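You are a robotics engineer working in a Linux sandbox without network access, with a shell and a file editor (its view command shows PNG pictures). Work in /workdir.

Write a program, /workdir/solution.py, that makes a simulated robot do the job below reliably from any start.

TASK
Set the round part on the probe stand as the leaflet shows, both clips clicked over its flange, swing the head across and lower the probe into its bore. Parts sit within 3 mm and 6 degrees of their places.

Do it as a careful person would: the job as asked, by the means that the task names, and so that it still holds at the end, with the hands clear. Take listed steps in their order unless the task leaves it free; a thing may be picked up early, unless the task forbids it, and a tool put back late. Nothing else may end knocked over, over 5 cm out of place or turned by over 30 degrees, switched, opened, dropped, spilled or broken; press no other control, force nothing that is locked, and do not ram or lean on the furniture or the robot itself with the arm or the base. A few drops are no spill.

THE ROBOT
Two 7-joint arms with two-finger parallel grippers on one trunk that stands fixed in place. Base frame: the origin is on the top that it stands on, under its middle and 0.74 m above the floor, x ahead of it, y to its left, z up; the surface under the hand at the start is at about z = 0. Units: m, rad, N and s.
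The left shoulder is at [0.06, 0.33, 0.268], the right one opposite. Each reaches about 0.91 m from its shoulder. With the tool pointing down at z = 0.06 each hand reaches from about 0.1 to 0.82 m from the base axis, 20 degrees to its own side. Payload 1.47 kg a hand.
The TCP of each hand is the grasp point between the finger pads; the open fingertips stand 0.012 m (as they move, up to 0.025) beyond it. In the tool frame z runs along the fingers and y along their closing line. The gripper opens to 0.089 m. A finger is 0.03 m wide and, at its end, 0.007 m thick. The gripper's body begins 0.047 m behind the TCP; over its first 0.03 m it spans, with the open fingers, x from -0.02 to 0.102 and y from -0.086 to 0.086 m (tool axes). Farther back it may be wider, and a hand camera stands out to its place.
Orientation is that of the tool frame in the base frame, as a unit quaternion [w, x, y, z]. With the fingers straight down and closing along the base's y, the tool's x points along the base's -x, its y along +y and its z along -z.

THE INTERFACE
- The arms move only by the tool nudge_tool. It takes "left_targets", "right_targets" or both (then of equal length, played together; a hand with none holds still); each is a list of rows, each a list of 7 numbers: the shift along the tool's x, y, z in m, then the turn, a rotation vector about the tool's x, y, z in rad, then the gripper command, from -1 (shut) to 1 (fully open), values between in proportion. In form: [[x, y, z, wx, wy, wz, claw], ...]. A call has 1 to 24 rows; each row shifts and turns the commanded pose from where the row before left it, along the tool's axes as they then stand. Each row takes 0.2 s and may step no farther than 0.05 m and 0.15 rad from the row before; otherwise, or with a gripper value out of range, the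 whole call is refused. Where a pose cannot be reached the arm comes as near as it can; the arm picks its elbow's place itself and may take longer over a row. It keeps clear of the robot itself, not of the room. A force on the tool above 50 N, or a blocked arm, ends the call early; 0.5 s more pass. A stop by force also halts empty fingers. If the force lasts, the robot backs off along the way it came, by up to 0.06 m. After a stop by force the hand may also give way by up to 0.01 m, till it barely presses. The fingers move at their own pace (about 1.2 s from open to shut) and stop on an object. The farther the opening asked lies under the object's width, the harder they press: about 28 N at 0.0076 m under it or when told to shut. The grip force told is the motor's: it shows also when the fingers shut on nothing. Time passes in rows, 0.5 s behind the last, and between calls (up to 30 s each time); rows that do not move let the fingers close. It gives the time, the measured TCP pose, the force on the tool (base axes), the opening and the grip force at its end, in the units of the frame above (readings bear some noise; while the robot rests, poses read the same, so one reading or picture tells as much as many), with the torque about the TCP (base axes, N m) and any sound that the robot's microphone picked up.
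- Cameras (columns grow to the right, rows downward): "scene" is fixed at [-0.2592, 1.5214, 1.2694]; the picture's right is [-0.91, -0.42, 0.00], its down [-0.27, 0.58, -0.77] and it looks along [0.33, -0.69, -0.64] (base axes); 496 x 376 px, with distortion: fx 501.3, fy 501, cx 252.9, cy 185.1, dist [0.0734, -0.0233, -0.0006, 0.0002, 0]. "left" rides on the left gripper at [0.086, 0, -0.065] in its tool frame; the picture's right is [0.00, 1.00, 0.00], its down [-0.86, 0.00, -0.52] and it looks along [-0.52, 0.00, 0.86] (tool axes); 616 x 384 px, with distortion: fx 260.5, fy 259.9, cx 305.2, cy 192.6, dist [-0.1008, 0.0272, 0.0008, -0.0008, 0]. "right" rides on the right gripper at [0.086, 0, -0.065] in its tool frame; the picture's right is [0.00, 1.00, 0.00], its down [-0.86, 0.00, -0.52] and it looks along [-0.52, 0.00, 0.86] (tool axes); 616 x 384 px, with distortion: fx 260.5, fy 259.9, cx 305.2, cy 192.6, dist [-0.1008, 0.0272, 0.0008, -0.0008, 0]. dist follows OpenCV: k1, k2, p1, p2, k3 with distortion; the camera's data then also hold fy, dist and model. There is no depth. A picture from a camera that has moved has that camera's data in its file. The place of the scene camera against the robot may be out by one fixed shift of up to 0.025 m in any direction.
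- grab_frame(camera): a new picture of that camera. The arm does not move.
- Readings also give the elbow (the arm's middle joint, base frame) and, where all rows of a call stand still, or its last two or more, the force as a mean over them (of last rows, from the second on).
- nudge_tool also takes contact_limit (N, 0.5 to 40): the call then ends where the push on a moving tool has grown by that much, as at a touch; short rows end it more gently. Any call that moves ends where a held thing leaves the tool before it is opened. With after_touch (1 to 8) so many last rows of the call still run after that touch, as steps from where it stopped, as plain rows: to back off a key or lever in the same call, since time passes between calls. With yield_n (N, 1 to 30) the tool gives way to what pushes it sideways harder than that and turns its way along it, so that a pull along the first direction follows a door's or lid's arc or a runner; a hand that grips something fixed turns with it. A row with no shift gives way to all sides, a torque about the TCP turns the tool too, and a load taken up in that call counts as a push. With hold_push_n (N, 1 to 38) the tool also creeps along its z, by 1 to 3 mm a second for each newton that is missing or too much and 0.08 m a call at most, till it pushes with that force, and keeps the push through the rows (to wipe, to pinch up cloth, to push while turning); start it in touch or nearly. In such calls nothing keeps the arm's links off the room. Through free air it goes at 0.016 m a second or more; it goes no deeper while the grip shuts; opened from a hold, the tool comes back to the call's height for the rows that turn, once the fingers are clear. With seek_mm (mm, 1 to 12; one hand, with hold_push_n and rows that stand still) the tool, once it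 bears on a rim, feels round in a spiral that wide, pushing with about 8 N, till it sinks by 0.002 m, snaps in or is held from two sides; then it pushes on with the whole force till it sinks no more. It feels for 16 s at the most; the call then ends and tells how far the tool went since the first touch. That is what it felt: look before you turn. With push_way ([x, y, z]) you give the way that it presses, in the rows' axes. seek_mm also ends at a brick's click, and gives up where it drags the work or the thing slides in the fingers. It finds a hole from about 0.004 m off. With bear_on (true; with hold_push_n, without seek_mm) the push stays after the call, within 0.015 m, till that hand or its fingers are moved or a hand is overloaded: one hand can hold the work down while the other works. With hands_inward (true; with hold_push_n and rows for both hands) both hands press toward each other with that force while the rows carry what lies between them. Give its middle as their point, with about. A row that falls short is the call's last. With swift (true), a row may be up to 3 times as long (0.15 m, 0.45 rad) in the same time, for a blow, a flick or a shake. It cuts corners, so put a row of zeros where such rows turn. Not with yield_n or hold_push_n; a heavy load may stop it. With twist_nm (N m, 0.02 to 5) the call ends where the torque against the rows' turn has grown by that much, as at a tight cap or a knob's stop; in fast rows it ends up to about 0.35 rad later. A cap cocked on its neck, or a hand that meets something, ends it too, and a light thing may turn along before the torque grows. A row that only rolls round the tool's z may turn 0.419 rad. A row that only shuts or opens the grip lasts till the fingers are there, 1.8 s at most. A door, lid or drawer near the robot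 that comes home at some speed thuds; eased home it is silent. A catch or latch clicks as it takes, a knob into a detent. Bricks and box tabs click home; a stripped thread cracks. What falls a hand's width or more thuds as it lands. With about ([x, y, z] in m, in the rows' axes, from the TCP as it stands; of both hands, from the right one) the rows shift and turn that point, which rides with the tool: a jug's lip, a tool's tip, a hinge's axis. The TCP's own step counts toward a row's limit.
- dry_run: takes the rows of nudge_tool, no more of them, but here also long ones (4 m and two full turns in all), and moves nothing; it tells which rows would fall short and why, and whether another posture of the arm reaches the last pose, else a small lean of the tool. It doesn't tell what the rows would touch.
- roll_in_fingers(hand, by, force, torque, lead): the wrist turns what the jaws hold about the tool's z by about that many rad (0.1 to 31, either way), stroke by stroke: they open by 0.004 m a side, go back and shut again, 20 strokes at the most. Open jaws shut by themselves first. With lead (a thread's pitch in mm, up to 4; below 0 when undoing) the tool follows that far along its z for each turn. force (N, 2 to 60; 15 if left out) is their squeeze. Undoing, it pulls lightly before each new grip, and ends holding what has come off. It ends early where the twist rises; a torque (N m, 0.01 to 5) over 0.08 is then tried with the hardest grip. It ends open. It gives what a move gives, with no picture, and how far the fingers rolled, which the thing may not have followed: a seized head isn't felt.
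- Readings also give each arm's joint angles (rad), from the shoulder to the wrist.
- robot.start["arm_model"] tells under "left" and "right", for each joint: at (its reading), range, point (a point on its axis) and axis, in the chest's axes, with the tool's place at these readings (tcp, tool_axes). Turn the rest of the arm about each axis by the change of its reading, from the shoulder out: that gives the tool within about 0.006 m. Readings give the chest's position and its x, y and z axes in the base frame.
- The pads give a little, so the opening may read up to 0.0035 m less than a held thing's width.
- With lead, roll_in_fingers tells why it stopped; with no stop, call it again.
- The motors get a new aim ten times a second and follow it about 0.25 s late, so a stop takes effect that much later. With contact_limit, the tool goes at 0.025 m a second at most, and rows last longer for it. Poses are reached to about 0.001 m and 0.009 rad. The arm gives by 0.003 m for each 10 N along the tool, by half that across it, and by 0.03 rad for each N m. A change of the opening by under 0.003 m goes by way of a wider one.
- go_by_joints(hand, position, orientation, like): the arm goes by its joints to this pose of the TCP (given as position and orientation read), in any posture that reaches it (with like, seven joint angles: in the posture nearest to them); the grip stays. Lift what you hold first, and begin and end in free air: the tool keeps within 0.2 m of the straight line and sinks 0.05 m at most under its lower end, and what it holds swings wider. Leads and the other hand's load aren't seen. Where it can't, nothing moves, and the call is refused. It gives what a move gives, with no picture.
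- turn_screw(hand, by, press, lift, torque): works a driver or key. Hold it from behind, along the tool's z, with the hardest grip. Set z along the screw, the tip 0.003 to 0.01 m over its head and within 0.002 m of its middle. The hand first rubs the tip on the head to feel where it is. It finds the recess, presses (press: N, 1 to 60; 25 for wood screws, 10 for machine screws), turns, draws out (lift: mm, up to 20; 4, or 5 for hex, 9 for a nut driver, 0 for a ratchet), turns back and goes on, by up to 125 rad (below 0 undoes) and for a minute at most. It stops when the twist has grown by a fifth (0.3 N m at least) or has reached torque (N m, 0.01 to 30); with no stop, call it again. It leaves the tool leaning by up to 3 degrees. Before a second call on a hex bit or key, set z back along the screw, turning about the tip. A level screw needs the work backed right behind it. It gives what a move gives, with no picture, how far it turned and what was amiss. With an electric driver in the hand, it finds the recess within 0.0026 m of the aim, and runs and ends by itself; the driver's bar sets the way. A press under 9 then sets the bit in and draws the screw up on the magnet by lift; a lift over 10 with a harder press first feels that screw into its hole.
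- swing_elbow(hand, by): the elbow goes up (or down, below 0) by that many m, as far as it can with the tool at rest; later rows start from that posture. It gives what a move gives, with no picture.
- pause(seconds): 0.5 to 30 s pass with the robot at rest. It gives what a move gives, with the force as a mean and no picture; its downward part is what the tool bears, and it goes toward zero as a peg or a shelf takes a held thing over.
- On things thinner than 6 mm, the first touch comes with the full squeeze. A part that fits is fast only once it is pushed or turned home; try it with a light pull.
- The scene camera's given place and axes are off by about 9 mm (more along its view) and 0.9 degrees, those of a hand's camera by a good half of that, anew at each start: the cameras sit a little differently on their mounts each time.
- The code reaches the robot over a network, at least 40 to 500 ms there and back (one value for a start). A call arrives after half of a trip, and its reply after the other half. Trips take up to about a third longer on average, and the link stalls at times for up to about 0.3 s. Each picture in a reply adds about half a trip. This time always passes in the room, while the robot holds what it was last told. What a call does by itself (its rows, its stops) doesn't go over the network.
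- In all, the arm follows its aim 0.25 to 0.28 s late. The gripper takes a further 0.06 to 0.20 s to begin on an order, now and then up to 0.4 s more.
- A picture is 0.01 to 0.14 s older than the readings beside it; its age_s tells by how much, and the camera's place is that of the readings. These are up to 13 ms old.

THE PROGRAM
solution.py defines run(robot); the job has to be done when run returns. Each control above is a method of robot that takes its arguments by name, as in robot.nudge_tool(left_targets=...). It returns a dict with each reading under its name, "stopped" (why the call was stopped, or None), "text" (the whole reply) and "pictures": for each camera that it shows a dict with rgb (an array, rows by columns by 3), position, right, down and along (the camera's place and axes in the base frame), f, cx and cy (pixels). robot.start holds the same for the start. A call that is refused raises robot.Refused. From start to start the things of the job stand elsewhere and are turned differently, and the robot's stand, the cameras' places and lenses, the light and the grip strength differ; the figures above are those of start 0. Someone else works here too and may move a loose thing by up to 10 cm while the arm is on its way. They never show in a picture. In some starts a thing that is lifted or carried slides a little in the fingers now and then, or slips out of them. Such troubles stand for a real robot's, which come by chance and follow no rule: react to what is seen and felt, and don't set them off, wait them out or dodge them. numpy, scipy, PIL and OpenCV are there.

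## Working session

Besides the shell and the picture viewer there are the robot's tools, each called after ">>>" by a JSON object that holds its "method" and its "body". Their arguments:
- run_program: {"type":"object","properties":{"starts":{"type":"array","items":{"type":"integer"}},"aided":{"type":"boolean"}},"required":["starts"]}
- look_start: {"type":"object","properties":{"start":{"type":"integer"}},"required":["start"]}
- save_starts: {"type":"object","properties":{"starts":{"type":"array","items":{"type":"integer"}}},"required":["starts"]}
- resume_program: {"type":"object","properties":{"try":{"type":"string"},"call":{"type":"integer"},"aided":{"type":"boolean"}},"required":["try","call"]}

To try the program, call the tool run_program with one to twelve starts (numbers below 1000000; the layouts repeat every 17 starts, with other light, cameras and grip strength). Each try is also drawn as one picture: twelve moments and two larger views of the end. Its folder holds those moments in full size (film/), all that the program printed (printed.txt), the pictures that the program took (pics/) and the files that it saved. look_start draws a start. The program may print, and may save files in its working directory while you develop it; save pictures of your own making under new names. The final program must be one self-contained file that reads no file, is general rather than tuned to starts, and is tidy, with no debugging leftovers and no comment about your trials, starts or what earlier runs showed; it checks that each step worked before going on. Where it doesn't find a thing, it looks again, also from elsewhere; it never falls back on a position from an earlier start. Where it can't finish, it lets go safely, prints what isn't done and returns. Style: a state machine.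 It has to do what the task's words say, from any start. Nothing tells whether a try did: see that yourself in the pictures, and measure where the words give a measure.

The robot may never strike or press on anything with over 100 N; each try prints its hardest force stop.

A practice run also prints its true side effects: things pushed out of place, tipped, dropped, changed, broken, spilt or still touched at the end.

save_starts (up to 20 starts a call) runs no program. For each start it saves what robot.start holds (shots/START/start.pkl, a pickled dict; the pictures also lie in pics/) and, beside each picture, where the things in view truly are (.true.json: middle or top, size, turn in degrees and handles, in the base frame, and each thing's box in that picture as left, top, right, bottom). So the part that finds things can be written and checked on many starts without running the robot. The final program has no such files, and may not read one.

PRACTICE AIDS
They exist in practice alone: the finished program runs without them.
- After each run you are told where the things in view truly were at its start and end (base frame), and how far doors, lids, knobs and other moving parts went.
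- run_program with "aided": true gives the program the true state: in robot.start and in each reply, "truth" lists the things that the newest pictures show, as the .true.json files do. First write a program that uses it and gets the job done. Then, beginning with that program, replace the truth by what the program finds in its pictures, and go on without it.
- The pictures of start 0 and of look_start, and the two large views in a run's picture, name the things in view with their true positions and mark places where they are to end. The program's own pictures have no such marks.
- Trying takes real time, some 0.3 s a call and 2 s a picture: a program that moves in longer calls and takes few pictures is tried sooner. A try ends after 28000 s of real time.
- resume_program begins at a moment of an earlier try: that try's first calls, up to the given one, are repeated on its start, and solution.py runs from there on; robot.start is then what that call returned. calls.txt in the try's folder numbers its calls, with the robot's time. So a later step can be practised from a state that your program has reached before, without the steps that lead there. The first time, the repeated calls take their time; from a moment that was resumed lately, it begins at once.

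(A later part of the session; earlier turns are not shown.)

```bash
cd /workdir; cat src/f_vision.py
```

```text
# ---------------------------------------------------------------- seeing

class Camera:
    """A hand camera: its lens, how it truly sits on its mount, and how the table looks to it."""

    def __init__(self, data):
        self.focal, self.centre = np.array([data["f"], data["fy"]]), np.array([data["cx"], data["cy"]])
        self.distortion = np.array(data["dist"])
        self.size = np.array(data["rgb"].shape[1::-1])
        self.correction = np.eye(4)
        self.gains, self.table_green = np.ones(3), 0.055
        coarse = np.indices(self.size // 4).T * 4 + 1.5
        flat = cv2.undistortPoints(((coarse - self.centre) / self.focal).reshape(-1, 1, 2), np.eye(3), self.distortion)
        rays = np.dstack([flat.reshape(coarse.shape), np.ones(coarse.shape[:2])])
        self.rays = rays / length(rays)[..., None]

    def project(self, points):
        """Pixels of points in the camera's own axes."""
        depth = np.maximum(points[..., 2], 1e-3)
        x, y = (points[..., 0] / depth).clip(-3, 3), (points[..., 1] / depth).clip(-3, 3)
        k1, k2, p1, p2, k3 = self.distortion
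        square = x * x + y * y
        scale = np.where(points[..., 2] > 1e-3, 1 + square * (k1 + square * (k2 + square * k3)), 1e3)
        bent = [x * scale + 2 * p1 * x * y + p2 * (square + 2 * x * x),
                y * scale + 2 * p2 * x * y + p1 * (square + 2 * y * y)]
        return np.stack(bent, -1) * self.focal + self.centre

    def learn_table(self, pictures):
        """Take the greenest of the common colours for the table, and balance the colours on it."""
        rgb = np.vstack([cv2.GaussianBlur(p.rgb, (0, 0), 1.5)[::3, ::3].reshape(-1, 3) for p in pictures])
        red, green, blue = np.log(rgb[(rgb.min(1) > 40) & (rgb.max(1) < 245)]).T
        tint = np.stack([green - (red + blue) / 2, red - blue], 1)
        counts, greens, warmths = np.histogram2d(*tint.T, (np.arange(-0.2, 0.3, 0.004), np.arange(-0.6, 0.6, 0.008)))
        counts = ndimage.gaussian_filter(counts, 2)
        peaks = np.argwhere((counts == ndimage.maximum_filter(counts, 7)) & (counts > 0.25 * counts.max()))
        peak = np.array([greens[peaks[-1, 0]], warmths[peaks[-1, 1]]])
        greenness, warmth = np.median(tint[(np.abs(tint - peak) < (0.02, 0.05)).all(1)], 0)
        self.gains = np.exp([-warmth / 2, -greenness, warmth / 2]).astype(np.float32)
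        self.table_green = float(np.clip(greenness - np.median(tint[tint[:, 0] < greenness - 0.03, 0]), 0.04, 0.08))


class Picture:
    """A picture with the camera's place; what the robot's own spheres cover counts as unseen."""

    def __init__(self, camera, data, blockers):
        self.camera, self.rgb = camera, data["rgb"].astype(np.float32)
        self.stated = shift(data["position"])
        self.stated[:3, :3] = Rotation.from_matrix(np.stack([data["right"], data["down"], data["along"]], 1)).as_matrix()
        centres = apply(inverse(self.pose), blockers[:, :3])
        tangents = np.sqrt(np.maximum(np.square(centres).sum(1) - np.square(blockers[:, 3] + 2 * MM), 1e-6))
        self.open = ~(camera.rays @ centres.T > tangents).any(2)
        self.open[[0, -1]] = self.open[:, [0, -1]] = False

    @property
    def pose(self):
        return self.stated @ self.camera.correction

    @property
    def eye(self):
        return self.pose[:3, 3]

    def project(self, points):
        return self.camera.project(apply(inverse(self.pose), points))

    def shows(self, pixels):
        column, row = np.moveaxis((pixels.clip(0, self.camera.size - 1) / 4).astype(int), -1, 0)
        return self.open[row, column]

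    @cached_property
    def channels(self):
        """Brightness (1 on the table), greenness (0 on grey things, 1 on the table), warmth and redness."""
        rgb = cv2.GaussianBlur(self.rgb, (0, 0), 0.6) * self.camera.gains
        red, green, blue = np.moveaxis(rgb, -1, 0)
        bright = (red + green + blue) / 3 + 3
        greenness = cv2.GaussianBlur(green - (red + blue) / 2, (0, 0), 1.0) / self.camera.table_green + bright
        is_table = (np.abs(greenness / bright - 1) < 0.4) & (np.abs(red - blue) < 0.06 * bright) & (bright > 50)
        level = np.percentile(bright[is_table], 60) if is_table.mean() > 0.02 else np.float32(125)
        return bright / level, greenness / level, ((red + green) / 2 - blue) / level, (red - green) / level

    @cached_property
    def colours(self):
        """For each colour, how surely each pixel shows it (0 to 1)."""
        bright, green, warm, red = self.channels
        green, warm, red = green / bright, warm / (bright + 0.1), red / (bright + 0.1)
        plain = ramp(np.abs(warm), 0.3, 0.15)
        dark_line = ramp(bright / cv2.morphologyEx(bright, cv2.MORPH_CLOSE, np.ones((7, 7))), 0.88, 0.74)
        table = (ramp(green, 0.3, 0.7) * ramp(np.abs(warm), 0.2, 0.1) * ramp(bright, 0.3, 0.45) * ramp(bright, 1.6, 1.4)
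                 * (1 - dark_line))
        grey = plain * ramp(green, 0.8, 0.4)
        dark, pale = ramp(bright, 0.95, 0.65) * (1 - table) * plain, grey * ramp(bright, 0.6, 1.0)
        maps = {"table": table, "other": 1 - table, "dark": dark, "light": ramp(bright, 0.4, 0.8),
                "pale": pale, "dull": 1 - pale, "slate": grey * ramp(warm, 0.02, -0.03) * ramp(bright, 0.4, 0.6),
                "glass": ramp(green, 0.4, 1.2) * plain,
                "pit": ramp(bright / cv2.medianBlur(cv2.blur(bright, (15, 15)), 3), 0.95, 0.6),
                "brass": ramp(warm, 0.12, 0.5) * ramp(red - 0.7 * warm, 0.12, 0),
                "red": ramp(red, 0.12, 0.55) * ramp(red - warm, -0.1, 0.1)}
        shown = np.kron(self.open, np.ones((4, 4), bool))
        return {name: np.where(shown, image, 0.3).astype(np.float16) for name, image in maps.items()}

    def colour_at(self, colour, points):
        pixels = (self.project(points) + 0.5).clip(0, self.camera.size - 1).astype(int)
        return self.colours[colour][pixels[..., 1], pixels[..., 0]].astype(np.float32)

    @cached_property
    def contrasts(self):
        """For each colour, an image that drops at the edge of a patch of that colour."""
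        bright, green, warm, red = self.channels
        return {"brass": warm, "red": red, "steel": -0.4 * green, "pale": bright - 0.3 * green,
                "light": bright, "dark": -bright}

    def outline(self, kind, pose):
        """Points along the thing's silhouette and marks: colour, points in its frame, pixels, outward normals, size."""
        height = apply(inverse(pose), self.eye)[2]
        pieces = [piece for piece in kind.shape.pieces if piece.colour]
        marks = [m for m in kind.marks if height > m.heights[0]]
        if kind.underside and height < 0:
            pieces, marks = [], list(kind.underside)
        hulls = []
        for piece in pieces + marks:
            pixels = self.project(apply(pose, piece.vertices))
            order = cv2.convexHull(pixels.astype(np.float32), returnPoints=False).ravel()
            sides = np.roll(pixels[order], -1, 0) - pixels[order]
            hulls.append((piece, order, pixels[order], sides[:, ::-1] * [1, -1] / (length(sides)[:, None] + 1e-9)))
        for index, (piece, order, corners, normals) in enumerate(hulls):
            run = np.concatenate([[0], np.cumsum(length(np.roll(corners, -1, 0) - corners))])
            if not 8 < run[-1] < 3000:
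                continue
            where = np.interp(np.linspace(0, run[-1], int(np.clip(run[-1] / 2.5, 12, 70)), endpoint=False),
                              run, np.arange(len(run)))
            side, part = where.astype(int), (where % 1)[:, None]
            points = piece.vertices[order[side]] * (1 - part) + piece.vertices[np.roll(order, -1)[side]] * part
            pixels = self.project(apply(pose, points))
            keep = self.shows(pixels)
            for other, _, other_corners, other_normals in hulls[:len(pieces) * (index < len(pieces))]:
                if other is not piece:
                    beyond = (pixels + 1.5 * normals[side])[:, None] - other_corners
                    keep &= (beyond * other_normals).sum(-1).max(1) > 0.5
            if keep.any():
                yield piece.colour, points[keep], pixels[keep], normals[side][keep], run[-1] / np.pi

    def edges(self, kind, pose, reach):
        """Outline points, their normals, the pixels where edges show within reach, and whether one does."""
        offsets = np.arange(-reach - 1.25, reach + 1.3, 0.5)
        found = [(np.zeros((0, 3)), np.zeros((0, 2)), np.zeros((0, 2)), np.zeros(0, bool))]
        for colour, points, pixels, normals, size in self.outline(kind, pose):
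            if reach > 3 and size < 2 * reach:
                continue
            across = (pixels[:, None] + offsets[:, None] * normals[:, None]).astype(np.float32)
            profile = cv2.remap(self.contrasts[colour], across, None, cv2.INTER_CUBIC)
            drop, at = profile[:, :-3] - profile[:, 3:], offsets[:-3] + 0.75
            best = (drop / (1 + 0.5 * (at / reach) ** 2))[:, 1:-1].argmax(1) + 1
            before, top, after = (drop[np.arange(len(drop)), best + k] for k in (-1, 0, 1))
            bend = np.minimum(before + after - 2 * top, -1e-6)
            offset = at[best] + 0.25 * ((before - after) / bend).clip(-2, 2)
            found.append((points, normals, pixels + offset[:, None] * normals, (top > 0.045) & (np.abs(offset) < reach)))
        return [np.concatenate(column) for column in zip(*found)]

    def support(self, kind, pose, within=1.0):
        """The share of the thing's outline along which the picture shows an edge."""
        points, normals, seen, shown = self.edges(kind, pose, 2.5)
        off = ((self.project(apply(pose, points)) - seen) * normals).sum(1)
        return (shown / (1 + (off / within) ** 4)).sum() / max(len(points), 25)


def likeness(samples, poses, pictures):
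    """How well the colours fit (0 to 1), for each picture and pose."""
    return np.array([np.mean([picture.colour_at(colour, apply(poses, points)).mean(-1)
                              for colour, points in samples.items()], 0) for picture in pictures])


def agreed_likeness(samples, poses, pictures):
    """The likeness mainly in the three pictures that fit best, as the others may have something in the way.

    Bare table seen where the thing's main colour should be counts against it in any picture.
    """
    scores = likeness(samples, poses, pictures)
    bare = likeness({"table": next(iter(samples.values()))}, poses, pictures)
    return 0.8 * np.sort(scores, 0)[-3:].mean(0) + 0.2 * scores.mean(0) - 0.4 * bare.max(0)


def looseness(kind):
    """How far a first guess of a pose may be off, along and about each of the thing's axes."""
    leans = bool(kind.waists)
    return np.array([1, 1, 1, leans, leans, not kind.is_round]) * np.repeat([4 * MM, 8 * DEG], 3)


def fit(kind, pose, pictures, reaches=(3, 2, 1.5), play=None, calibrate=False, tethered=False):
    """Move a pose until its outline lies on the pictures' edges; the camera's mount may be fitted along.

    Each of the six rows of play is one way, and how far, the pose may be off.  A tethered fit stays near the given
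    pose, and lets all edges be a little out alike: shading does that, and one picture would take it for distance.
    """
    camera = pictures[0].camera
    play = block_diag(np.diag(looseness(kind)) if play is None else play,
                      np.diag(np.repeat([4 * MM, 0.5 * DEG], 3) * calibrate))
    about, trials = shift(0, 0, kind.anchor), np.vstack([np.zeros(12), play * 0.01])
    gone, tether, swell = np.zeros(13), 10 * tethered, 0.7 * tethered
    for reach in reaches:
        rows = []
        for picture in pictures:
            points, normals, seen, shown = picture.edges(kind, pose, reach)
            views = inverse(picture.pose @ motion(trials[:, 6:])) @ pose @ about @ motion(trials[:, :6]) @ inverse(about)
            rows.append(((camera.project(apply(views, points[shown])) - seen[shown]) * normals[shown]).sum(-1))
        off = np.hstack(rows)
        slopes = np.vstack([(off[1:] - off[0]) / 0.01, np.full(off.shape[1], swell)])
        off, step = off[0] + swell * gone[12], np.zeros(13)
        for scale in reach * np.array([1, 0.7, 0.5, 0.35, 0.3, 0.3]):
            weighted = slopes / (1 + ((off + step @ slopes) / scale) ** 2)
            step = -np.linalg.solve(weighted @ slopes.T + (2 + tether) * np.eye(13), weighted @ off + tether * gone)
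        gone += step
        pose = pose @ about @ motion(step[:12] @ play[:, :6]) @ inverse(about)
        camera.correction = camera.correction @ motion(step[:12] @ play[:, 6:])
    return pose


def calibrated(pose, near, far):
    """The stand's pose on the table, fitted together with the camera's mount."""
    pose, play = shift(0, 0, -pose[2, 3]) @ pose, np.diag(looseness(STAND) * [1, 1, 0, 0, 0, 1])
    pose = fit(STAND, pose, near, (14, 8), play, calibrate=True)
    views = near + [picture for picture in far if likeness(STAND.samples, pose[None], [picture]) > 0.6]
    return fit(STAND, pose, views, (5, 3, 2, 1.5, 1.5), play, calibrate=True)


def settled(kind, pose, pictures):
    """A pose that is about on the table is set right onto it, squarely if it is nearly so, and fitted there."""
    axis = pose[:3, 2] * (UP if pose[2, 2] > np.cos(8 * DEG) else 1 - UP if kind.is_round and abs(pose[2, 2]) < 0.15 else 1)
    middle = apply(pose, kind.shape.middle)
    square = shift(middle) @ motion([0, 0, 0, *np.cross(pose[:3, 2], axis / length(axis))]) @ shift(-middle) @ pose
    gap = apply(square, kind.shape.vertices)[:, 2].min()
    if abs(gap) > 4 * MM:
        return pose
    x, y, z = square[:3, :3]
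    play = block_diag(np.array([x, y, 0 * z]) * 3 * MM, np.array([0 * x, 0 * y, z]) * 4 * DEG)
    return fit(kind, shift(0, 0, -gap) @ square, pictures, (2, 1.5), play)


def rated(kind, pose, pictures):
    """The thing that fits the pictures near a pose; its quality tells how well, in three of them if there are many."""
    scores = likeness(kind.samples, pose[None], pictures)[:, 0]
    views = [pictures[k] for k in np.argsort(-scores)[:4] if scores[k] > max(0.55, 0.75 * scores.max())]
    if len(views) < 2:
        return Thing(kind, pose, 0.0)
    pose = fit(kind, pose, views)
    support = np.sort([view.support(kind, pose) for view in views] + [0] * (len(pictures) > 4))[-3:].mean()
    return Thing(kind, settled(kind, pose, views), support * agreed_likeness(kind.samples, pose[None], pictures)[0])


def is_gone(thing, pictures):
    """Whether a picture shows bare table where the thing should be."""
    return likeness({"table": next(iter(thing.kind.samples.values()))}, thing.pose[None], pictures).max() > 0.8


def attitudes(kind, anyhow):
    """Poses over the origin that cover how a thing may lie: a peg's anchor at any height, anything else flat.

    A flat thing that has fallen may also lean or lie on its face, and may rest on the holder or the stand.
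    """
    if kind.anchor:
        return shift(np.arange(0.007, 0.08, 0.005)[:, None] * UP)
    if not anyhow:
        return np.eye(4)[None]
    leans = [(0, 1), (16, 6), (33, 10), (55, 14), (90, 16)] + [(124, 14), (158, 8), (180, 1)] * bool(kind.underside)
    poses = np.array([turn(2, way) @ turn(1, lean * DEG) for lean, count in leans
                      for way in np.arange(count) * 2 * np.pi / count]) @ shift(-kind.shape.middle)
    floors = apply(poses, kind.shape.vertices)[..., 2].min(1)
    return np.concatenate([shift((level - floors)[:, None] * UP) @ poses for level in (0, 0.01, 0.02, 0.036, 0.05)])


def likely_poses(kind, pictures, centre, radius, anyhow):
    """Rough poses within a circle at which the pictures hint at a thing of this kind, the likeliest first."""
    pace = 6 * MM if anyhow else np.clip(kind.shape.reach / 12, 3 * MM, 9 * MM)
    spots = lattice(*[np.arange(-radius, radius, pace) / MM] * 2, [0])
    spots, poses = spots[length(spots) < radius] + centre * [1, 1, 0], []
    colour, points = next(iter(kind.hint.items()))
    for attitude in attitudes(kind, anyhow):
        glimpses = likeness({colour: apply(attitude, points[::7])}, shift(spots), pictures)
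        poses.append(shift(spots[np.sort(glimpses, 0)[-2:].mean(0) > 0.35]) @ attitude)
    scores = np.concatenate([agreed_likeness(kind.hint, some, pictures) for some in poses])
    poses = np.concatenate(poses)[np.argsort(-scores)[:(scores > 0.35).sum()]]
    while len(poses):
        yield poses[0]
        poses = poses[length(poses[:, :3, 3] - poses[0, :3, 3]) > 0.45 * kind.shape.reach]


def guesses(kind, rough, pictures, anyhow):
    """A few different poses near a rough one whose colours fit well."""
    random, is_free = np.random.default_rng(0), bool(kind.anchor) or anyhow
    count = 4000 if kind.anchor else 40 if kind.is_round else 6000
    poses = shift(random.normal(size=(count, 3)) * (0.13 if kind.anchor else 0.09) * kind.shape.reach * [1, 1, is_free]) @ rough
    if kind.anchor:
        poses[:, :3, :3] = Rotation.random(count, random).as_matrix()
    else:
        poses = poses @ turn(2, random.uniform(-np.pi, np.pi, count))
    about = shift(0, 0, kind.anchor)
    corners = kind.shape.vertices[::4]

    def merit(anchored):
        own = anchored.reshape(-1, 4, 4) @ inverse(about)
        sunk = ramp(apply(own, corners)[..., 2].min(1), -2 * MM, -12 * MM)
        return (agreed_likeness(kind.samples, own, pictures) - sunk).reshape(anchored.shape[:-2])

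    poses = poses[np.argsort(-merit(poses))]
    directions = np.round(1.5 * poses[:, :3, 2 if kind.anchor else 0])
    poses = poses[np.unique(directions, axis=0, return_index=True)[1]]
    play = looseness(kind) * (np.array([0.6, 0.6, 0.6, 2, 2, 2]) if is_free else np.array([1, 1, 0, 0, 0, 1]))
    for scale in np.geomspace(1, 0.15, 10):
        steps = random.normal(size=(len(poses), 30, 6)) * play * scale * (np.arange(30) > 0)[:, None]
        tried = poses[:, None] @ motion(steps)
        merits = merit(tried)
        best = np.argsort(-merits.max(1))[:max(int(0.75 * len(poses)), 10)]
        poses = tried[best, merits[best].argmax(1)]
    if kind.anchor and kind.is_round:
        poses = np.stack([poses, poses @ turn(0, np.pi) @ shift(0, 0, 5 * MM)], 1).reshape(-1, 4, 4)
    axes, chosen = slice(2, 3) if kind.is_round else slice(0, 3), []
    for pose in poses:
        if all(np.abs(pose[:3, axes] - other[:3, axes]).max() > (0.12 if anyhow else 0.5) for other in chosen):
            chosen.append(pose)
    return [pose @ inverse(about) for pose in chosen[:4]]


def find(kind, pictures, centre, radius, known=(), anyhow=False):
    """The things of a kind within a circle, the one that fits the pictures best first; some poses may be known."""
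    roughs = itertools.islice(likely_poses(kind, pictures, centre, radius, anyhow), 3 * kind.count + 3 + 8 * anyhow)
    poses = [*known, *(pose for rough in roughs for pose in guesses(kind, rough, pictures, anyhow))]
    if anyhow:
        poses += [fit(kind, pose, pictures, (8, 5)) for pose in poses]
    things = []
    for thing in sorted((rated(kind, pose, pictures) for pose in poses), key=lambda t: -t.quality):
        if thing.quality > 0.25 and not any(thing.overlaps(other) for other in things):
            things.append(thing)
    return things


def find_head(column, pictures):
    """The head as it stands on the column: swung by some angle and let down by some way."""
    poses = (column @ turn(2, np.arange(-4, 97, 2) * DEG)[:, None] @ shift(np.arange(0, -56, -5)[:, None] * MM * UP))
    poses = poses.reshape(-1, 4, 4)
    play = np.diag([0, 0, 6 * MM, 0, 0, 3 * DEG])
    pose = fit(HEAD, poses[likeness(HEAD.samples, poses, pictures).mean(0).argmax()], pictures, (10, 6, 3, 2), play)
    return Thing(HEAD, pose, np.mean([picture.support(HEAD, pose, within=2.5) for picture in pictures]))
```

```bash
cd /workdir; cat src/h_grasp.py; cat dev/hook.py dev/trace.py dev/res.py dev/sub.py lg
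```

```text
# ---------------------------------------------------------------- choosing grips

SPINS = np.arange(24) * 15 * DEG
SLANTS = np.array([0, 30, -30, 55, -55, 78, -78]) * DEG


@dataclass
class Holds:
    """Tool poses in a thing's frame that pinch it (spins x holds), with each hold's tilt and how unsure it is."""
    kind: Kind
    width: float
    poses: np.ndarray
    tilts: np.ndarray
    costs: np.ndarray

    @property
    def wings(self):
        """The pieces that stand out beyond what is pinched."""
        return [piece for piece in self.kind.shape.pieces if length(piece.vertices[:, :2]).max() > self.width / 2 + MM]


def pinches(kind, waist, frames, steepest):
    """The holds on a waist in each of some frames, with the tool tilted by up to so many degrees from its axis."""
    tilts, across, along = (grid.ravel() for grid in np.meshgrid(
        np.arange(-steepest, min(steepest + 1, 180), 10) * DEG, np.arange(-24, 25, 3) * MM,
        np.arange(-12, 20, 1.5) * MM, indexing="ij"))
    width, (low, high) = 2 * waist.radii[0], waist.heights
    tip = fingertip(width)
    poses = shift(0, 0, (low + high) / 2) @ turn(1, np.pi + tilts) @ shift(np.stack([across, 0 * across, along - tip], 1))
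    line = apply(inverse(poses), np.linspace(low + MM, high - MM, 30)[:, None] * UP)
    inside = np.minimum(PAD_HALF_WIDTH - np.abs(line[..., 0]), tip - line[..., 2])
    bite = np.sqrt(ramp(inside, 0.5 * MM, 5 * MM)).mean(1) * (high - low - 2 * MM)
    keep = bite > 3 * MM
    costs = (7 * MM / bite[keep]) ** 2 + (4.5 * MM / bite[keep]) ** 6 + 0.3 * (across[keep] / PAD_HALF_WIDTH) ** 2
    return Holds(kind, width, frames[:, None] @ poses[keep], tilts[keep], costs)


def holds_round(thing, waist, steepest):
    """The holds all round a waist; on a lying thing most of them close about level."""
    nearly_level = np.array([-10, -5, 5, 10, 170, 175, 185, 190]) * DEG
    spins = SPINS if thing.is_upright else np.concatenate([SPINS, nearly_level]) + heading(thing.pose[2, :2])
    return pinches(thing.kind, waist, turn(2, spins), steepest)


def all_holds(thing):
    """The holds that will do to carry a thing as it stands or lies, be it by its two ends."""
    if thing.is_upright:
        return [holds_round(thing, thing.kind.waists[0], 90)]
    half = thing.kind.shape.middle[2]
    ends = shift(0, 0, half) @ turn(0, np.array([-1, 1]) * np.pi / 2)
    return [*(holds_round(thing, waist, 180) for waist in thing.kind.waists),
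            pinches(thing.kind, Round((-4, 4), half / MM), ends, 180)]


@dataclass
class Access:
    """One way for the hand to come to a thing or to its seat."""
    grip: np.ndarray        # the tool's pose there
    lift: np.ndarray        # the straight way from there into free air
    joints: np.ndarray      # the posture at the end of that way
    hold: np.ndarray        # the tool's pose in the thing's frame
    width: float
    opening: float


class Accesses:
    """All the ways to have the fingers on a thing at one pose, with a cost for each spin and hold.

    The fingertips are checked for all of them at once, the hand and the arm only for those that come into question.
    A thing that may drop into its seat is held higher by as much as keeps the fingertips off the rim.
    """

    DOUBT = 0.15            # the cost of each check that is still to be made

    def __init__(self, pilot, world, holds, pose, play, slants=SLANTS, depth=0.0, drop=0.0):
        self.pilot, self.holds, self.slants, self.opening = pilot, holds, slants, holds.width + 2 * play
        self.others, self.outline = world, apply(pose, holds.kind.shape.vertices[::2])
        self.world = world.altered(added=[Thing(Kind("wings", Shape(*holds.wings)), pose)] if holds.wings else [])
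        self.opened, self.shut = finger_spheres(self.opening, fine=True), finger_spheres(holds.width, fine=True)
        self.hand = hand_spheres(self.opening)
        self.grips, self.lifts = pose @ holds.poses, np.zeros(holds.poses.shape[:2] + (3,))
        self.checks = np.zeros(holds.poses.shape[:2], int)
        tips, open_tips = (part[(part[:, 3] < 2 * MM) & (np.abs(part[:, 0]) > 0.013)] for part in (self.shut, self.opened))
        raised = np.clip(pose[2, 3] + depth + 3 * MM - lowest(self.grips, tips), 0, drop)
        self.grips[..., 2, 3] += raised
        above_table = np.minimum(2 * (lowest(self.grips, np.vstack([tips, open_tips])) - 0.4 * MM),
                                 lowest(self.grips, HAND_BODY) - 5 * MM)
        self.room = self.room_left(self.grips, np.minimum(above_table, 0.012), ((tips, MM),))
        lean = np.arccos(-self.grips[..., 2, 2].clip(-1, 1))
        self.costs = 0.3 * (lean / (45 * DEG)) ** 2 + 100 * raised + self.tightness(self.room) + 3 * self.DOUBT
        for snag in world.snags:
            off = np.abs(self.grips - snag)
            self.costs += 1.5 * ramp(off[..., :3, :3].max((-1, -2)), 0.7, 0) * (length(off[..., :3, 3]) < 0.04)

    @staticmethod
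    def tightness(room):
        return np.where(room > 0, 1.2 * MM / (np.abs(room) + 0.4 * MM), np.inf)

    def room_left(self, grips, room, parts):
        """What is left of the room once some more parts of the hand, each with its berth, have been checked."""
        room = room.copy()
        for part, berth in parts:
            left = room > 0
            if left.any():
                room[left] = np.minimum(room[left], self.world.clearance(grips[left], part) - berth)
        return room

    def can_leave(self, lift):
        """Whether the thing itself comes no nearer to its neighbours on this way; out of a hole it leads straight up."""
        room = self.others.distance(self.outline + np.linspace(0, 1, 7)[:, None, None] * lift, 0.01).min(1)
        return room.min() > min(room[0] - MM, 4 * MM) and (room[0] > -4 * MM or lift[2] > 0.99 * length(lift))

    def body_costs(self, group):
        """What it costs in addition to have room for the gripper's body."""
        grips, before = self.grips[group], self.room[group]
        room = np.where(self.pilot.kinematics.hand_room(grips, self.hand) > MM, before, 0)
        self.room[group] = self.room_left(grips, room, ((HAND_BODY, 4 * MM),))
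        return self.tightness(self.room[group]) - self.tightness(before)

    def way_costs(self, group):
        """What it costs in addition to have room for the fingers and a way out, in the plane between the pads."""
        grips = self.grips[group]
        room = self.room_left(grips, self.room[group], ((self.opened, MM), (self.shut, MM)))
        lifts, best = np.zeros((len(grips), 3)), np.full(len(grips), np.inf)
        level = np.cross(UP, grips[0, :3, 1])
        level /= length(level) + 1e-9
        for slant in self.slants:
            lift = np.cos(slant) * np.cross(grips[0, :3, 1], level) + np.sin(slant) * level
            lift, extra = lift * (0.045 + 0.02 * abs(np.sin(slant))), 0.3 * slant ** 2
            left = np.where(self.tightness(room) + extra < best, room, 0)
            if not (left > 0).any() or lift[2] < 0.01 or not self.can_leave(lift):
                continue
            left[self.pilot.kinematics.hand_room(shift(lift) @ grips, self.hand) < MM] = 0
            for share, berth in ((1, 7 * MM), (0.7, 4 * MM), (0.4, 4 * MM), (0.2, 4 * MM)):
                left = self.room_left(shift(share * lift) @ grips, left, ((HAND_BODY, berth), (self.opened, MM)))
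            costs = self.tightness(left) + extra
            lifts[costs < best], best = lift, np.minimum(costs, best)
        self.lifts[group] = lifts
        return best - self.tightness(self.room[group])

    def checked(self, spin, hold):
        """The access, if all has been checked for it; otherwise one more check is made, for it and its like."""
        grip, lift, done = self.grips[spin, hold], self.lifts[spin, hold], self.checks[spin, hold]
        alike = (self.holds.tilts == self.holds.tilts[hold]) & np.isfinite(self.costs[spin]) & (self.checks[spin] == done)
        if done == 0:
            costs = self.body_costs((spin, alike))
        elif done == 1:
            alike &= length(self.grips[spin, :, :3, 3] - grip[:3, 3]) < 8 * MM
            costs = self.way_costs((spin, alike))
        else:
            posture = self.pilot.posture([shift(lift) @ grip, grip], self.hand)
            if posture and done > 2:
                return Access(grip, lift, posture[1], self.holds.poses[spin, hold], self.holds.width, self.opening)
            costs = max(posture[0] - 0.5, 0) if posture else np.inf
        self.costs[spin, alike] += costs - self.DOUBT
        self.checks[spin, alike] += 1
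        return None

    def best(self):
        """The cheapest access, if there is any."""
        while np.isfinite(self.costs.min()):
            access = self.checked(*np.unravel_index(self.costs.argmin(), self.costs.shape))
            if access:
                return access
        return None


def accesses_to(seat, pilot, world, holds):
    """A thing goes straight down into a hole; onto the table it may come at a slant."""
    return Accesses(pilot, world, holds, seat.pose, 3 * MM, SLANTS[:1] if seat.depth else SLANTS, seat.depth, seat.drop)


@dataclass
class Transfer:
    cost: float
    pick: Access
    put: Access
    goal: Seat


def best_transfer(picks, puts, goal, limit):
    """The cheapest pair of accesses with one hold; None if there is none under the limit."""
    best, tried = None, np.zeros(picks.costs.shape, bool)
    while True:
        totals = picks.costs + (puts.costs.min(0) if goal.any_spin else puts.costs) + picks.holds.costs
        totals[tried] = np.inf
        spin, hold = np.unravel_index(totals.argmin(), totals.shape)
        if not totals[spin, hold] < limit:
            return best
        pick = picks.checked(spin, hold)
        put = pick and puts.checked(puts.costs[:, hold].argmin() if goal.any_spin else spin, hold)
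        if put:
            tried[spin] |= picks.holds.tilts == picks.holds.tilts[hold]
            contortion = np.square(pick.joints - put.joints)[:6 if goal.any_spin else 7].sum()
            cost = totals[spin, hold] + 0.1 * max(contortion - 5, 0)
            if cost < limit:
                best, limit = Transfer(cost, pick, replace(put, hold=pick.hold), goal), cost


class Planner:
    """Chooses the next move of a thing: to its seat, upright into the holder, or to a better place on the table."""

    LIMIT, FAIR, HOLDER_TOLL, TABLE_TOLL = 16.0, 5.0, 0.7, 1.0

    def __init__(self, pilot, thing, seat, play):
        self.pilot, self.world, self.thing, self.play = pilot, pilot.world.altered([thing]), thing, play
        self.holds = holds_round(thing, thing.kind.waists[0], 90)
        goals = [(0.0, seat)]
        if thing.kind.anchor and not thing.is_upright:
            goals += [(self.HOLDER_TOLL, hole) for holder in self.world.things if holder.kind is HOLDER
                      for hole in holes_of(holder, thing.kind) if not any(map(hole.is_taken_by, self.world.things))]
        self.goals = [(toll, goal, accesses_to(goal, pilot, self.world, self.holds)) for toll, goal in goals]

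    def picks(self, holds, pose):
        return Accesses(self.pilot, self.world, holds, pose, self.play)

    def best(self):
        direct = self.onward(self.thing.pose, self.LIMIT)
        if direct and direct.cost < self.FAIR:
            return direct
        if not self.thing.kind.anchor and not self.thing.is_upright:
            return direct or self.righting()
        return self.detour(direct.cost - self.TABLE_TOLL) or direct if direct else self.detour()

    def onward(self, pose, limit):
        """The best transfer from a pose into a hole."""
        picks, best = self.picks(self.holds, pose), None
        for toll, goal, puts in self.goals:
            transfer = best_transfer(picks, puts, goal, limit - toll)
            if transfer:
                limit = transfer.cost = transfer.cost + toll
                best = transfer
        return best

    def all_picks(self):
        """All the ways to take the thing up.  A lying pin may be taken askew: it turns as the fingers close."""
        thing = self.thing
        picks = [self.picks(holds, thing.pose) for holds in all_holds(thing)]
        for skew in np.array([12, -12, 24, -24]) * DEG if thing.kind is PIN and not thing.is_upright else ():
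            pose = shift(thing.middle) @ turn(2, skew) @ shift(-thing.middle) @ thing.pose
            picks.append(Accesses(self.pilot, self.world, self.holds, pose, self.play + 8 * MM * abs(skew)))
            picks[-1].costs += 1 + 3 * abs(skew)
        return [accesses for accesses in picks if accesses.best()]

    def open_spots(self):
        """A few open places on the table that the arm reaches with ease."""
        spots = self.world.clutter.ground[::2, ::2].reshape(-1, 3)
        low, high = (self.world.distance(spots + z * UP, 0.16) for z in (0.015, 0.16))
        reach = length(spots - self.pilot.kinematics.base[:3, 3])
        costs = (3 * ramp(low, 0.08, 0.04) + 2 * ramp(high, 0.16, 0.06) + 3 * ramp(reach, 0.3, 0.16)
                 + 3 * ramp(reach, 0.42, 0.56) + 2 * length(spots - self.thing.middle))
        costs[low < self.thing.kind.shape.reach + 0.008] = np.inf
        for _ in range(3):
            if np.isfinite(costs.min()):
                yield spots[costs.argmin()]
                costs[length(spots - spots[costs.argmin()]) < 0.08] = np.inf

    def resting_places(self):
        """Seats on the table with the thing lying as it does now, its top end more or less toward the arm."""
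        thing = self.thing
        centred = shift(-thing.middle * [1, 1, 0]) @ thing.pose
        for spot in self.open_spots():
            if thing.is_upright and thing.kind.is_round:
                yield Seat("the table", thing.kind, shift(spot) @ centred)
                continue
            toward_arm = heading(self.pilot.kinematics.base[:3, 3] - spot) - heading(thing.pose[:3, 2])
            for aside in np.array([0, 45, -45, 90, -90]) * DEG:
                yield Seat("the table", thing.kind, shift(spot) @ turn(2, toward_arm + aside) @ centred, any_spin=False)

    def detour(self, limit=1.5 * LIMIT):
        """The best transfer to a place on the table from which there is a good way on."""
        picks, best = self.all_picks(), None
        for goal in self.resting_places() if picks else ():
            onward = self.onward(goal.pose, min(limit - 1.5, self.LIMIT))
            for accesses in picks if onward else ():
                puts = accesses_to(goal, self.pilot, self.world, accesses.holds)
                transfer = best_transfer(accesses, puts, goal, limit - onward.cost)
                if transfer:
                    best, limit = transfer, transfer.cost + onward.cost
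            if best and limit < best.cost + self.FAIR:
                break
        return best

    def righting(self):
        """A flat thing that has fallen over is set down flat, or on its rim so that it tips flat, or first on its side."""
        kind, picks, best, limit = self.thing.kind, self.all_picks(), None, self.LIMIT
        for tilt in np.array([0, 40, 124]) * DEG:
            if best or np.cos(tilt + 15 * DEG) < self.thing.pose[2, 2]:
                break
            for spot, way, accesses in itertools.product(self.open_spots(), SPINS[::3], picks):
                pose = shift(spot) @ turn(2, way) @ turn(1, tilt)
                goal = Seat("the table", kind, shift(0, 0, -apply(pose, kind.shape.vertices)[:, 2].min()) @ pose)
                transfer = best_transfer(accesses, accesses_to(goal, self.pilot, self.world, accesses.holds), goal, limit)
                if transfer:
                    best, limit = transfer, transfer.cost
        return best


def access_from_above(pilot, thing, waist, way, play):
    """A grip on a waist from above with which the hand can follow the thing through some poses."""
    width, lift, (low, high) = 2 * waist.radii[0], 0.045 * UP, waist.heights
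    world, opening, options = pilot.world.altered([thing]), width + 2 * play, []
    hand = np.vstack([HAND_BODY, finger_spheres(opening, fine=True), finger_spheres(width, fine=True)])
    for bite in np.linspace(min(high - low - 3 * MM, 0.017), 5 * MM, 4):
        for spin in SPINS:
            hold = shift(waist.at + (high - bite + fingertip(width)) * UP) @ turn(2, spin) @ turn(1, np.pi)
            grips = np.array([shift(lift) @ way[0], *way, shift(lift) @ way[-1]]) @ hold
            posture = world.clearance(grips, hand).min() > play / 2 and pilot.posture(grips, hand_spheres(opening))
            if posture:
                options.append((posture[0] + 0.3 * abs(np.cos(spin)), Access(grips[1], lift, posture[1], hold, width, opening)))
        if options:
            return min(options, key=lambda option: option[0])[1]
    raise NoWay(f"the hand cannot get at the {thing.kind.name} from above")


# ---- development hook
import pickle,time
np.set_printoptions(precision=3,suppress=True,linewidth=190)
DESC=1
def describe(t):
    R=t.pose[:3,:3]; return f"{t.kind.name} q{t.quality:.2f} mid {(t.middle*1e3).round(1)} tilt {np.arccos(R[2,2].clip(-1,1))/DEG:.1f} axis {heading(R[:,2])/DEG:.0f} x {heading(R[:,0])/DEG:.0f}/{np.arcsin(R[2,0].clip(-1,1))/DEG:.0f}"
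class Proxy:
    def __init__(s,robot):
        s._r=robot; s.start=robot.start; s.state=robot.start; s.n=0; s.calls=0; s.log=open('log.txt','w'); s.raw=open('raw.pkl','wb'); s.truth=robot.start.get('truth')
    def __getattr__(s,name):
        f=getattr(s._r,name)
        if name=='Refused': return f
        def call(**kw):
            try: r=f(**kw); s.calls+=1
            except s._r.Refused as e: print(s.calls,name,'REFUSED',e,np.round(kw.get('like',0),2),file=s.log); raise
            if name!='grab_frame': pickle.dump((s.calls,name,kw,{k:v for k,v in r.items() if k.startswith('left') or k in('t','text')}),s.raw); s.raw.flush()
            if name=='grab_frame':
                p=dict(r['pictures'][kw['camera']]); p['rgb']=cv2.imencode('.png',p['rgb'][:,:,::-1])[1]; s.truth=r.get('truth')
                pickle.dump(dict(pic=p,state={k:v for k,v in s.state.items() if k not in('pictures','truth')},truth=r.get('truth')),open(f'v{s.n:03d}.pkl','wb')); print(f'{s.calls} PIC v{s.n:03d}',file=s.log); s.n+=1
            elif 'left_position' in r:
                s.state=r; notes=[l for l in r['text'].split('\n') if l and not re.match(r't:|stops so far|right|chest|left joints|left_(position|orientation|contact_force|torque|finger_gap|gripper_force|joint angles|elbow|mean force)',l)]
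                if name=='go_by_joints' and kw['hand']=='left':
                    dq=np.abs(np.array(kw['like'])-r['left_joint angles']).max(); notes.append(np.round(r['left_joint angles'],1))
                    if dq>0.2: notes+=['POSTURE',np.round(kw['like'],1)]
                rows=kw.get('left_targets'); what=name if rows is None else f"nudge{len(rows)} {(np.sum(rows,0)[:3]*1e3).round(1)} c{rows[-1][6]:.2f} "+str({k:(np.round(v,2).tolist()) for k,v in kw.items() if k!='left_targets'} or '')
                print(s.calls,f"t{r['t']}",what,'->',(np.array(r['left_position'])*1e3).round(1),'F',r['left_contact_force'],'gap',round(r['left_finger_gap']*1e3,1),r['left_gripper_force'],*[n.replace('(left hand): the force on the tool changed by as much as was asked; the commanded pose now lies on the row\'s line, as far along as the tool got','touch') if isinstance(n,str) else n for n in notes],file=s.log)
            s.log.flush(); return r
        return call
    def note(s,*a): print('#',*[round(float(x),2) if isinstance(x,np.floating) else x for x in a],file=s.log); s.log.flush()

KINDS={k.name:k for k in (STAND,HEAD,HOLDER,GLASS,PART,PIN,CLIP)}
MMDEG=np.array([1e3]*3+[1/DEG]*3)
lean=lambda a: round(np.arccos(-a.grip[2,2].clip(-1,1))/DEG)
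_see=Fitter.see_load
def _see_load(s,guess):
    out=_see(s,guess); m=shift(s.thing.kind.shape.middle); d=out@m; g=guess@m
    s.lookout.robot.note('load',((d[:3,3]-g[:3,3])*1e3).round(1),(g[:3,:3]@difference(g,d)[3:]/DEG).round(1)); return out
Fitter.see_load=_see_load
_wi=Fitter.work_in
def _work_in(s,seat,hi):
    h=lambda: round((s.held_pose[2,3]-seat.pose[2,3])*1e3,1); h0=h()
    try: _wi(s,seat,hi)
    finally: s.lookout.robot.note('height',h0,'->',h(),'lim',round(hi*1e3,1),'off',((s.arm.pose[:2,3]-s.access.grip[:2,3])*1e3).round(1))
Fitter.work_in=_work_in
_find_head=find_head
SEEN=[None]
def find_head(*a):
    SEEN[0]=_find_head(*a); return SEEN[0]
class TracedJob(Job):
    seen=property(lambda s:SEEN[0],lambda s,v:SEEN.__setitem__(0,v))
    def as_seen_in(s,seat,pictures):
        s.seen=seen=Job.as_seen_in(s,seat,pictures)
        if s.now=='review': s.lookout.robot.note('review',seat.name,round(seen.quality,2),(difference(seat.nearest(seen.pose),seen.pose)*MMDEG).round(1))
        return seen
    def run(s,first=None):
        def wrap(state):
            def go():
                nxt=s.step(state); return nxt and wrap(nxt)
            return go
        first=first or s.get_ready; s.recover=(lambda f:lambda:wrap(f)())(s.recover); s.recover.__name__='recover'
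        s.get_ready=wrap(first); Job.run(s)
    def step(s,state):
        r=s.lookout.robot; t0=time.process_time(); name=s.now=state.__name__
        if name in('choose','inspect','plan','swing','lower','check','review','search') and s.stand and not s.fitter.thing: s.save(name)
        r.note('STATE',name,'call',r.calls); s.seen=None
        try: nxt=state()
        except Setback as e: r.note('SETBACK',e); raise
        finally:
            if s.seen and name=='check': r.note('check',s.seat.name,round(s.seen.quality,2),(difference(s.seat.nearest(s.seen.pose),s.seen.pose)*MMDEG).round(1))
            elif s.seen and name!='review': r.note('head',round(s.seen.quality,2),(difference(s.head_pose(0),s.seen.pose)*MMDEG).round(1)[[5,2]],'now',(np.array(s.head_state())*[1/DEG,1e3]).round(1))
            if time.process_time()-t0>15: r.note('cpu',round(time.process_time()-t0))
        if name in('find_stand','search'):
            r.note('cam',(difference(np.eye(4),s.lookout.camera.correction)*1e3).round(1),'stand',(s.stand.pose[:3,3]*1e3).round(1))
            for t in s.world.things[4:]:
                if name=='find_stand' or t in s.loose(s.seat.kind): r.note('   ',describe(t))
        if name in('inspect',): r.note('   ',describe(s.target))
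        if name=='inspect_holder': r.note('   ',*map(describe,s.loose(HOLDER)))
        if name=='plan' and nxt==s.pick: t=s.transfer; r.note('plan',t.goal.name,(t.goal.pose[:2,3]*1e3).round(),round(t.cost,1),'lean',lean(t.pick),lean(t.put),'width',round(t.pick.width*1e3,1),'lift',(t.pick.lift*1e3).round(),'at',(inverse(t.pick.hold)[:3,3]*1e3).round(1))
        return nxt
    def save(s,name):
        c=s.lookout.camera; T=s.world.things; ix=lambda t:T.index(t) if t in T else None
        pickle.dump(dict(state=name,cam=(c.correction,c.gains,c.table_green),things=[(t.kind.name,t.pose,t.quality,t.troubles) for t in T[2:]],heights=s.world.clutter.heights.astype(np.float32),
            seats=[ix(x.thing) for x in s.seats],target=ix(s.target),joints=s.arm.joints,opening=s.arm.opening,start=s.start),open(f's{s.lookout.robot.calls:03d}.pkl','wb'))
    def restore(s,d):
        c=s.lookout.camera; c.correction,c.gains,c.table_green=d['cam']; T=s.world.things
        T+=[Thing(KINDS[n],p,q,k) for n,p,q,k in d['things']]; s.world.clutter.heights=d['heights']; s.world.clutter.rebuild()
        s.stand,s.head=T[2:4]; s.seats=leaflet(s.stand.pose)
        for x,k in zip(s.seats,d['seats']): x.thing=T[k] if k else None
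        s.target=T[d['target']] if d['target'] else None; s.seat=next((x for x in s.seats if not x.thing),None); s.arm.opening=d['opening']
        return getattr(s,d['state'])
def begin(robot,resume=None):
    d=None
    if isinstance(resume,list):
        resume=min(resume,key=lambda r:np.abs(pickle.load(open(f'/workdir/runs/{r[0]}/s{r[1]:03d}.pkl','rb'))['joints']-robot.start['left_joint angles']).max())
    if resume:
        d=pickle.load(open(f'/workdir/runs/{resume[0]}/s{resume[1]:03d}.pkl','rb'))
        robot.start={**d['start'],**{k:v for k,v in robot.start.items() if k!='pictures'}}
    p=Proxy(robot); job=TracedJob(p)
    job.start={k:v for k,v in robot.start.items() if k!='pictures'}; job.start['pictures']={'left':{**robot.start['pictures']['left'],'rgb':np.zeros(robot.start['pictures']['left']['rgb'].shape[:2]+(0,),np.uint8)}}
    if d: p.calls=resume[1]
    return job,(job.restore(d) if d else None)
RESUME=None
def run(robot):
    t0=time.time(); job,state=begin(robot,RESUME); job.run(state); print('real',round(time.time()-t0),'cpu',round(time.process_time()),'seated',sum(x.thing is not None for x in job.seats))
RESUME=('039_start58',391)
_choose=Job.choose
def choose(s):
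    if s.seats[4].thing: return None
    return _choose(s)
Job.choose=choose
def _p(f): return '/workdir/'+(f if '/' in f else 'src/'+f)
def sub(f,a,b):
    f=_p(f); s=open(f).read(); assert s.count(a)==1,(f,a,s.count(a)); open(f,'w').write(s.replace(a,b))
def between(f,a,b,new):
    f=_p(f); s=open(f).read(); i=s.index(a); j=s.index(b,i); open(f,'w').write(s[:i]+new+s[j:])
#!/bin/bash
# compact log: lg run [from] [to]
sed 's/stopped in row . (left hand): it sank and bears again, or is held from two sides; the commanded pose is now the measured one/SANK/; s/.push_way.: \[[^]]*\]//; s/go_by_joints/go/; s/.contact_limit.: /lim/; s/the left tool went since the first touch/went/; s/stops so far: [^[]*N)\?//; s/  */ /g' /workdir/runs/$1*/log.txt | awk -v a=${2:-0} -v b=${3:-99999} '$1+0>0{c=$1+0} c>=a&&c<=b' | cut -c1-${W:-260}
```

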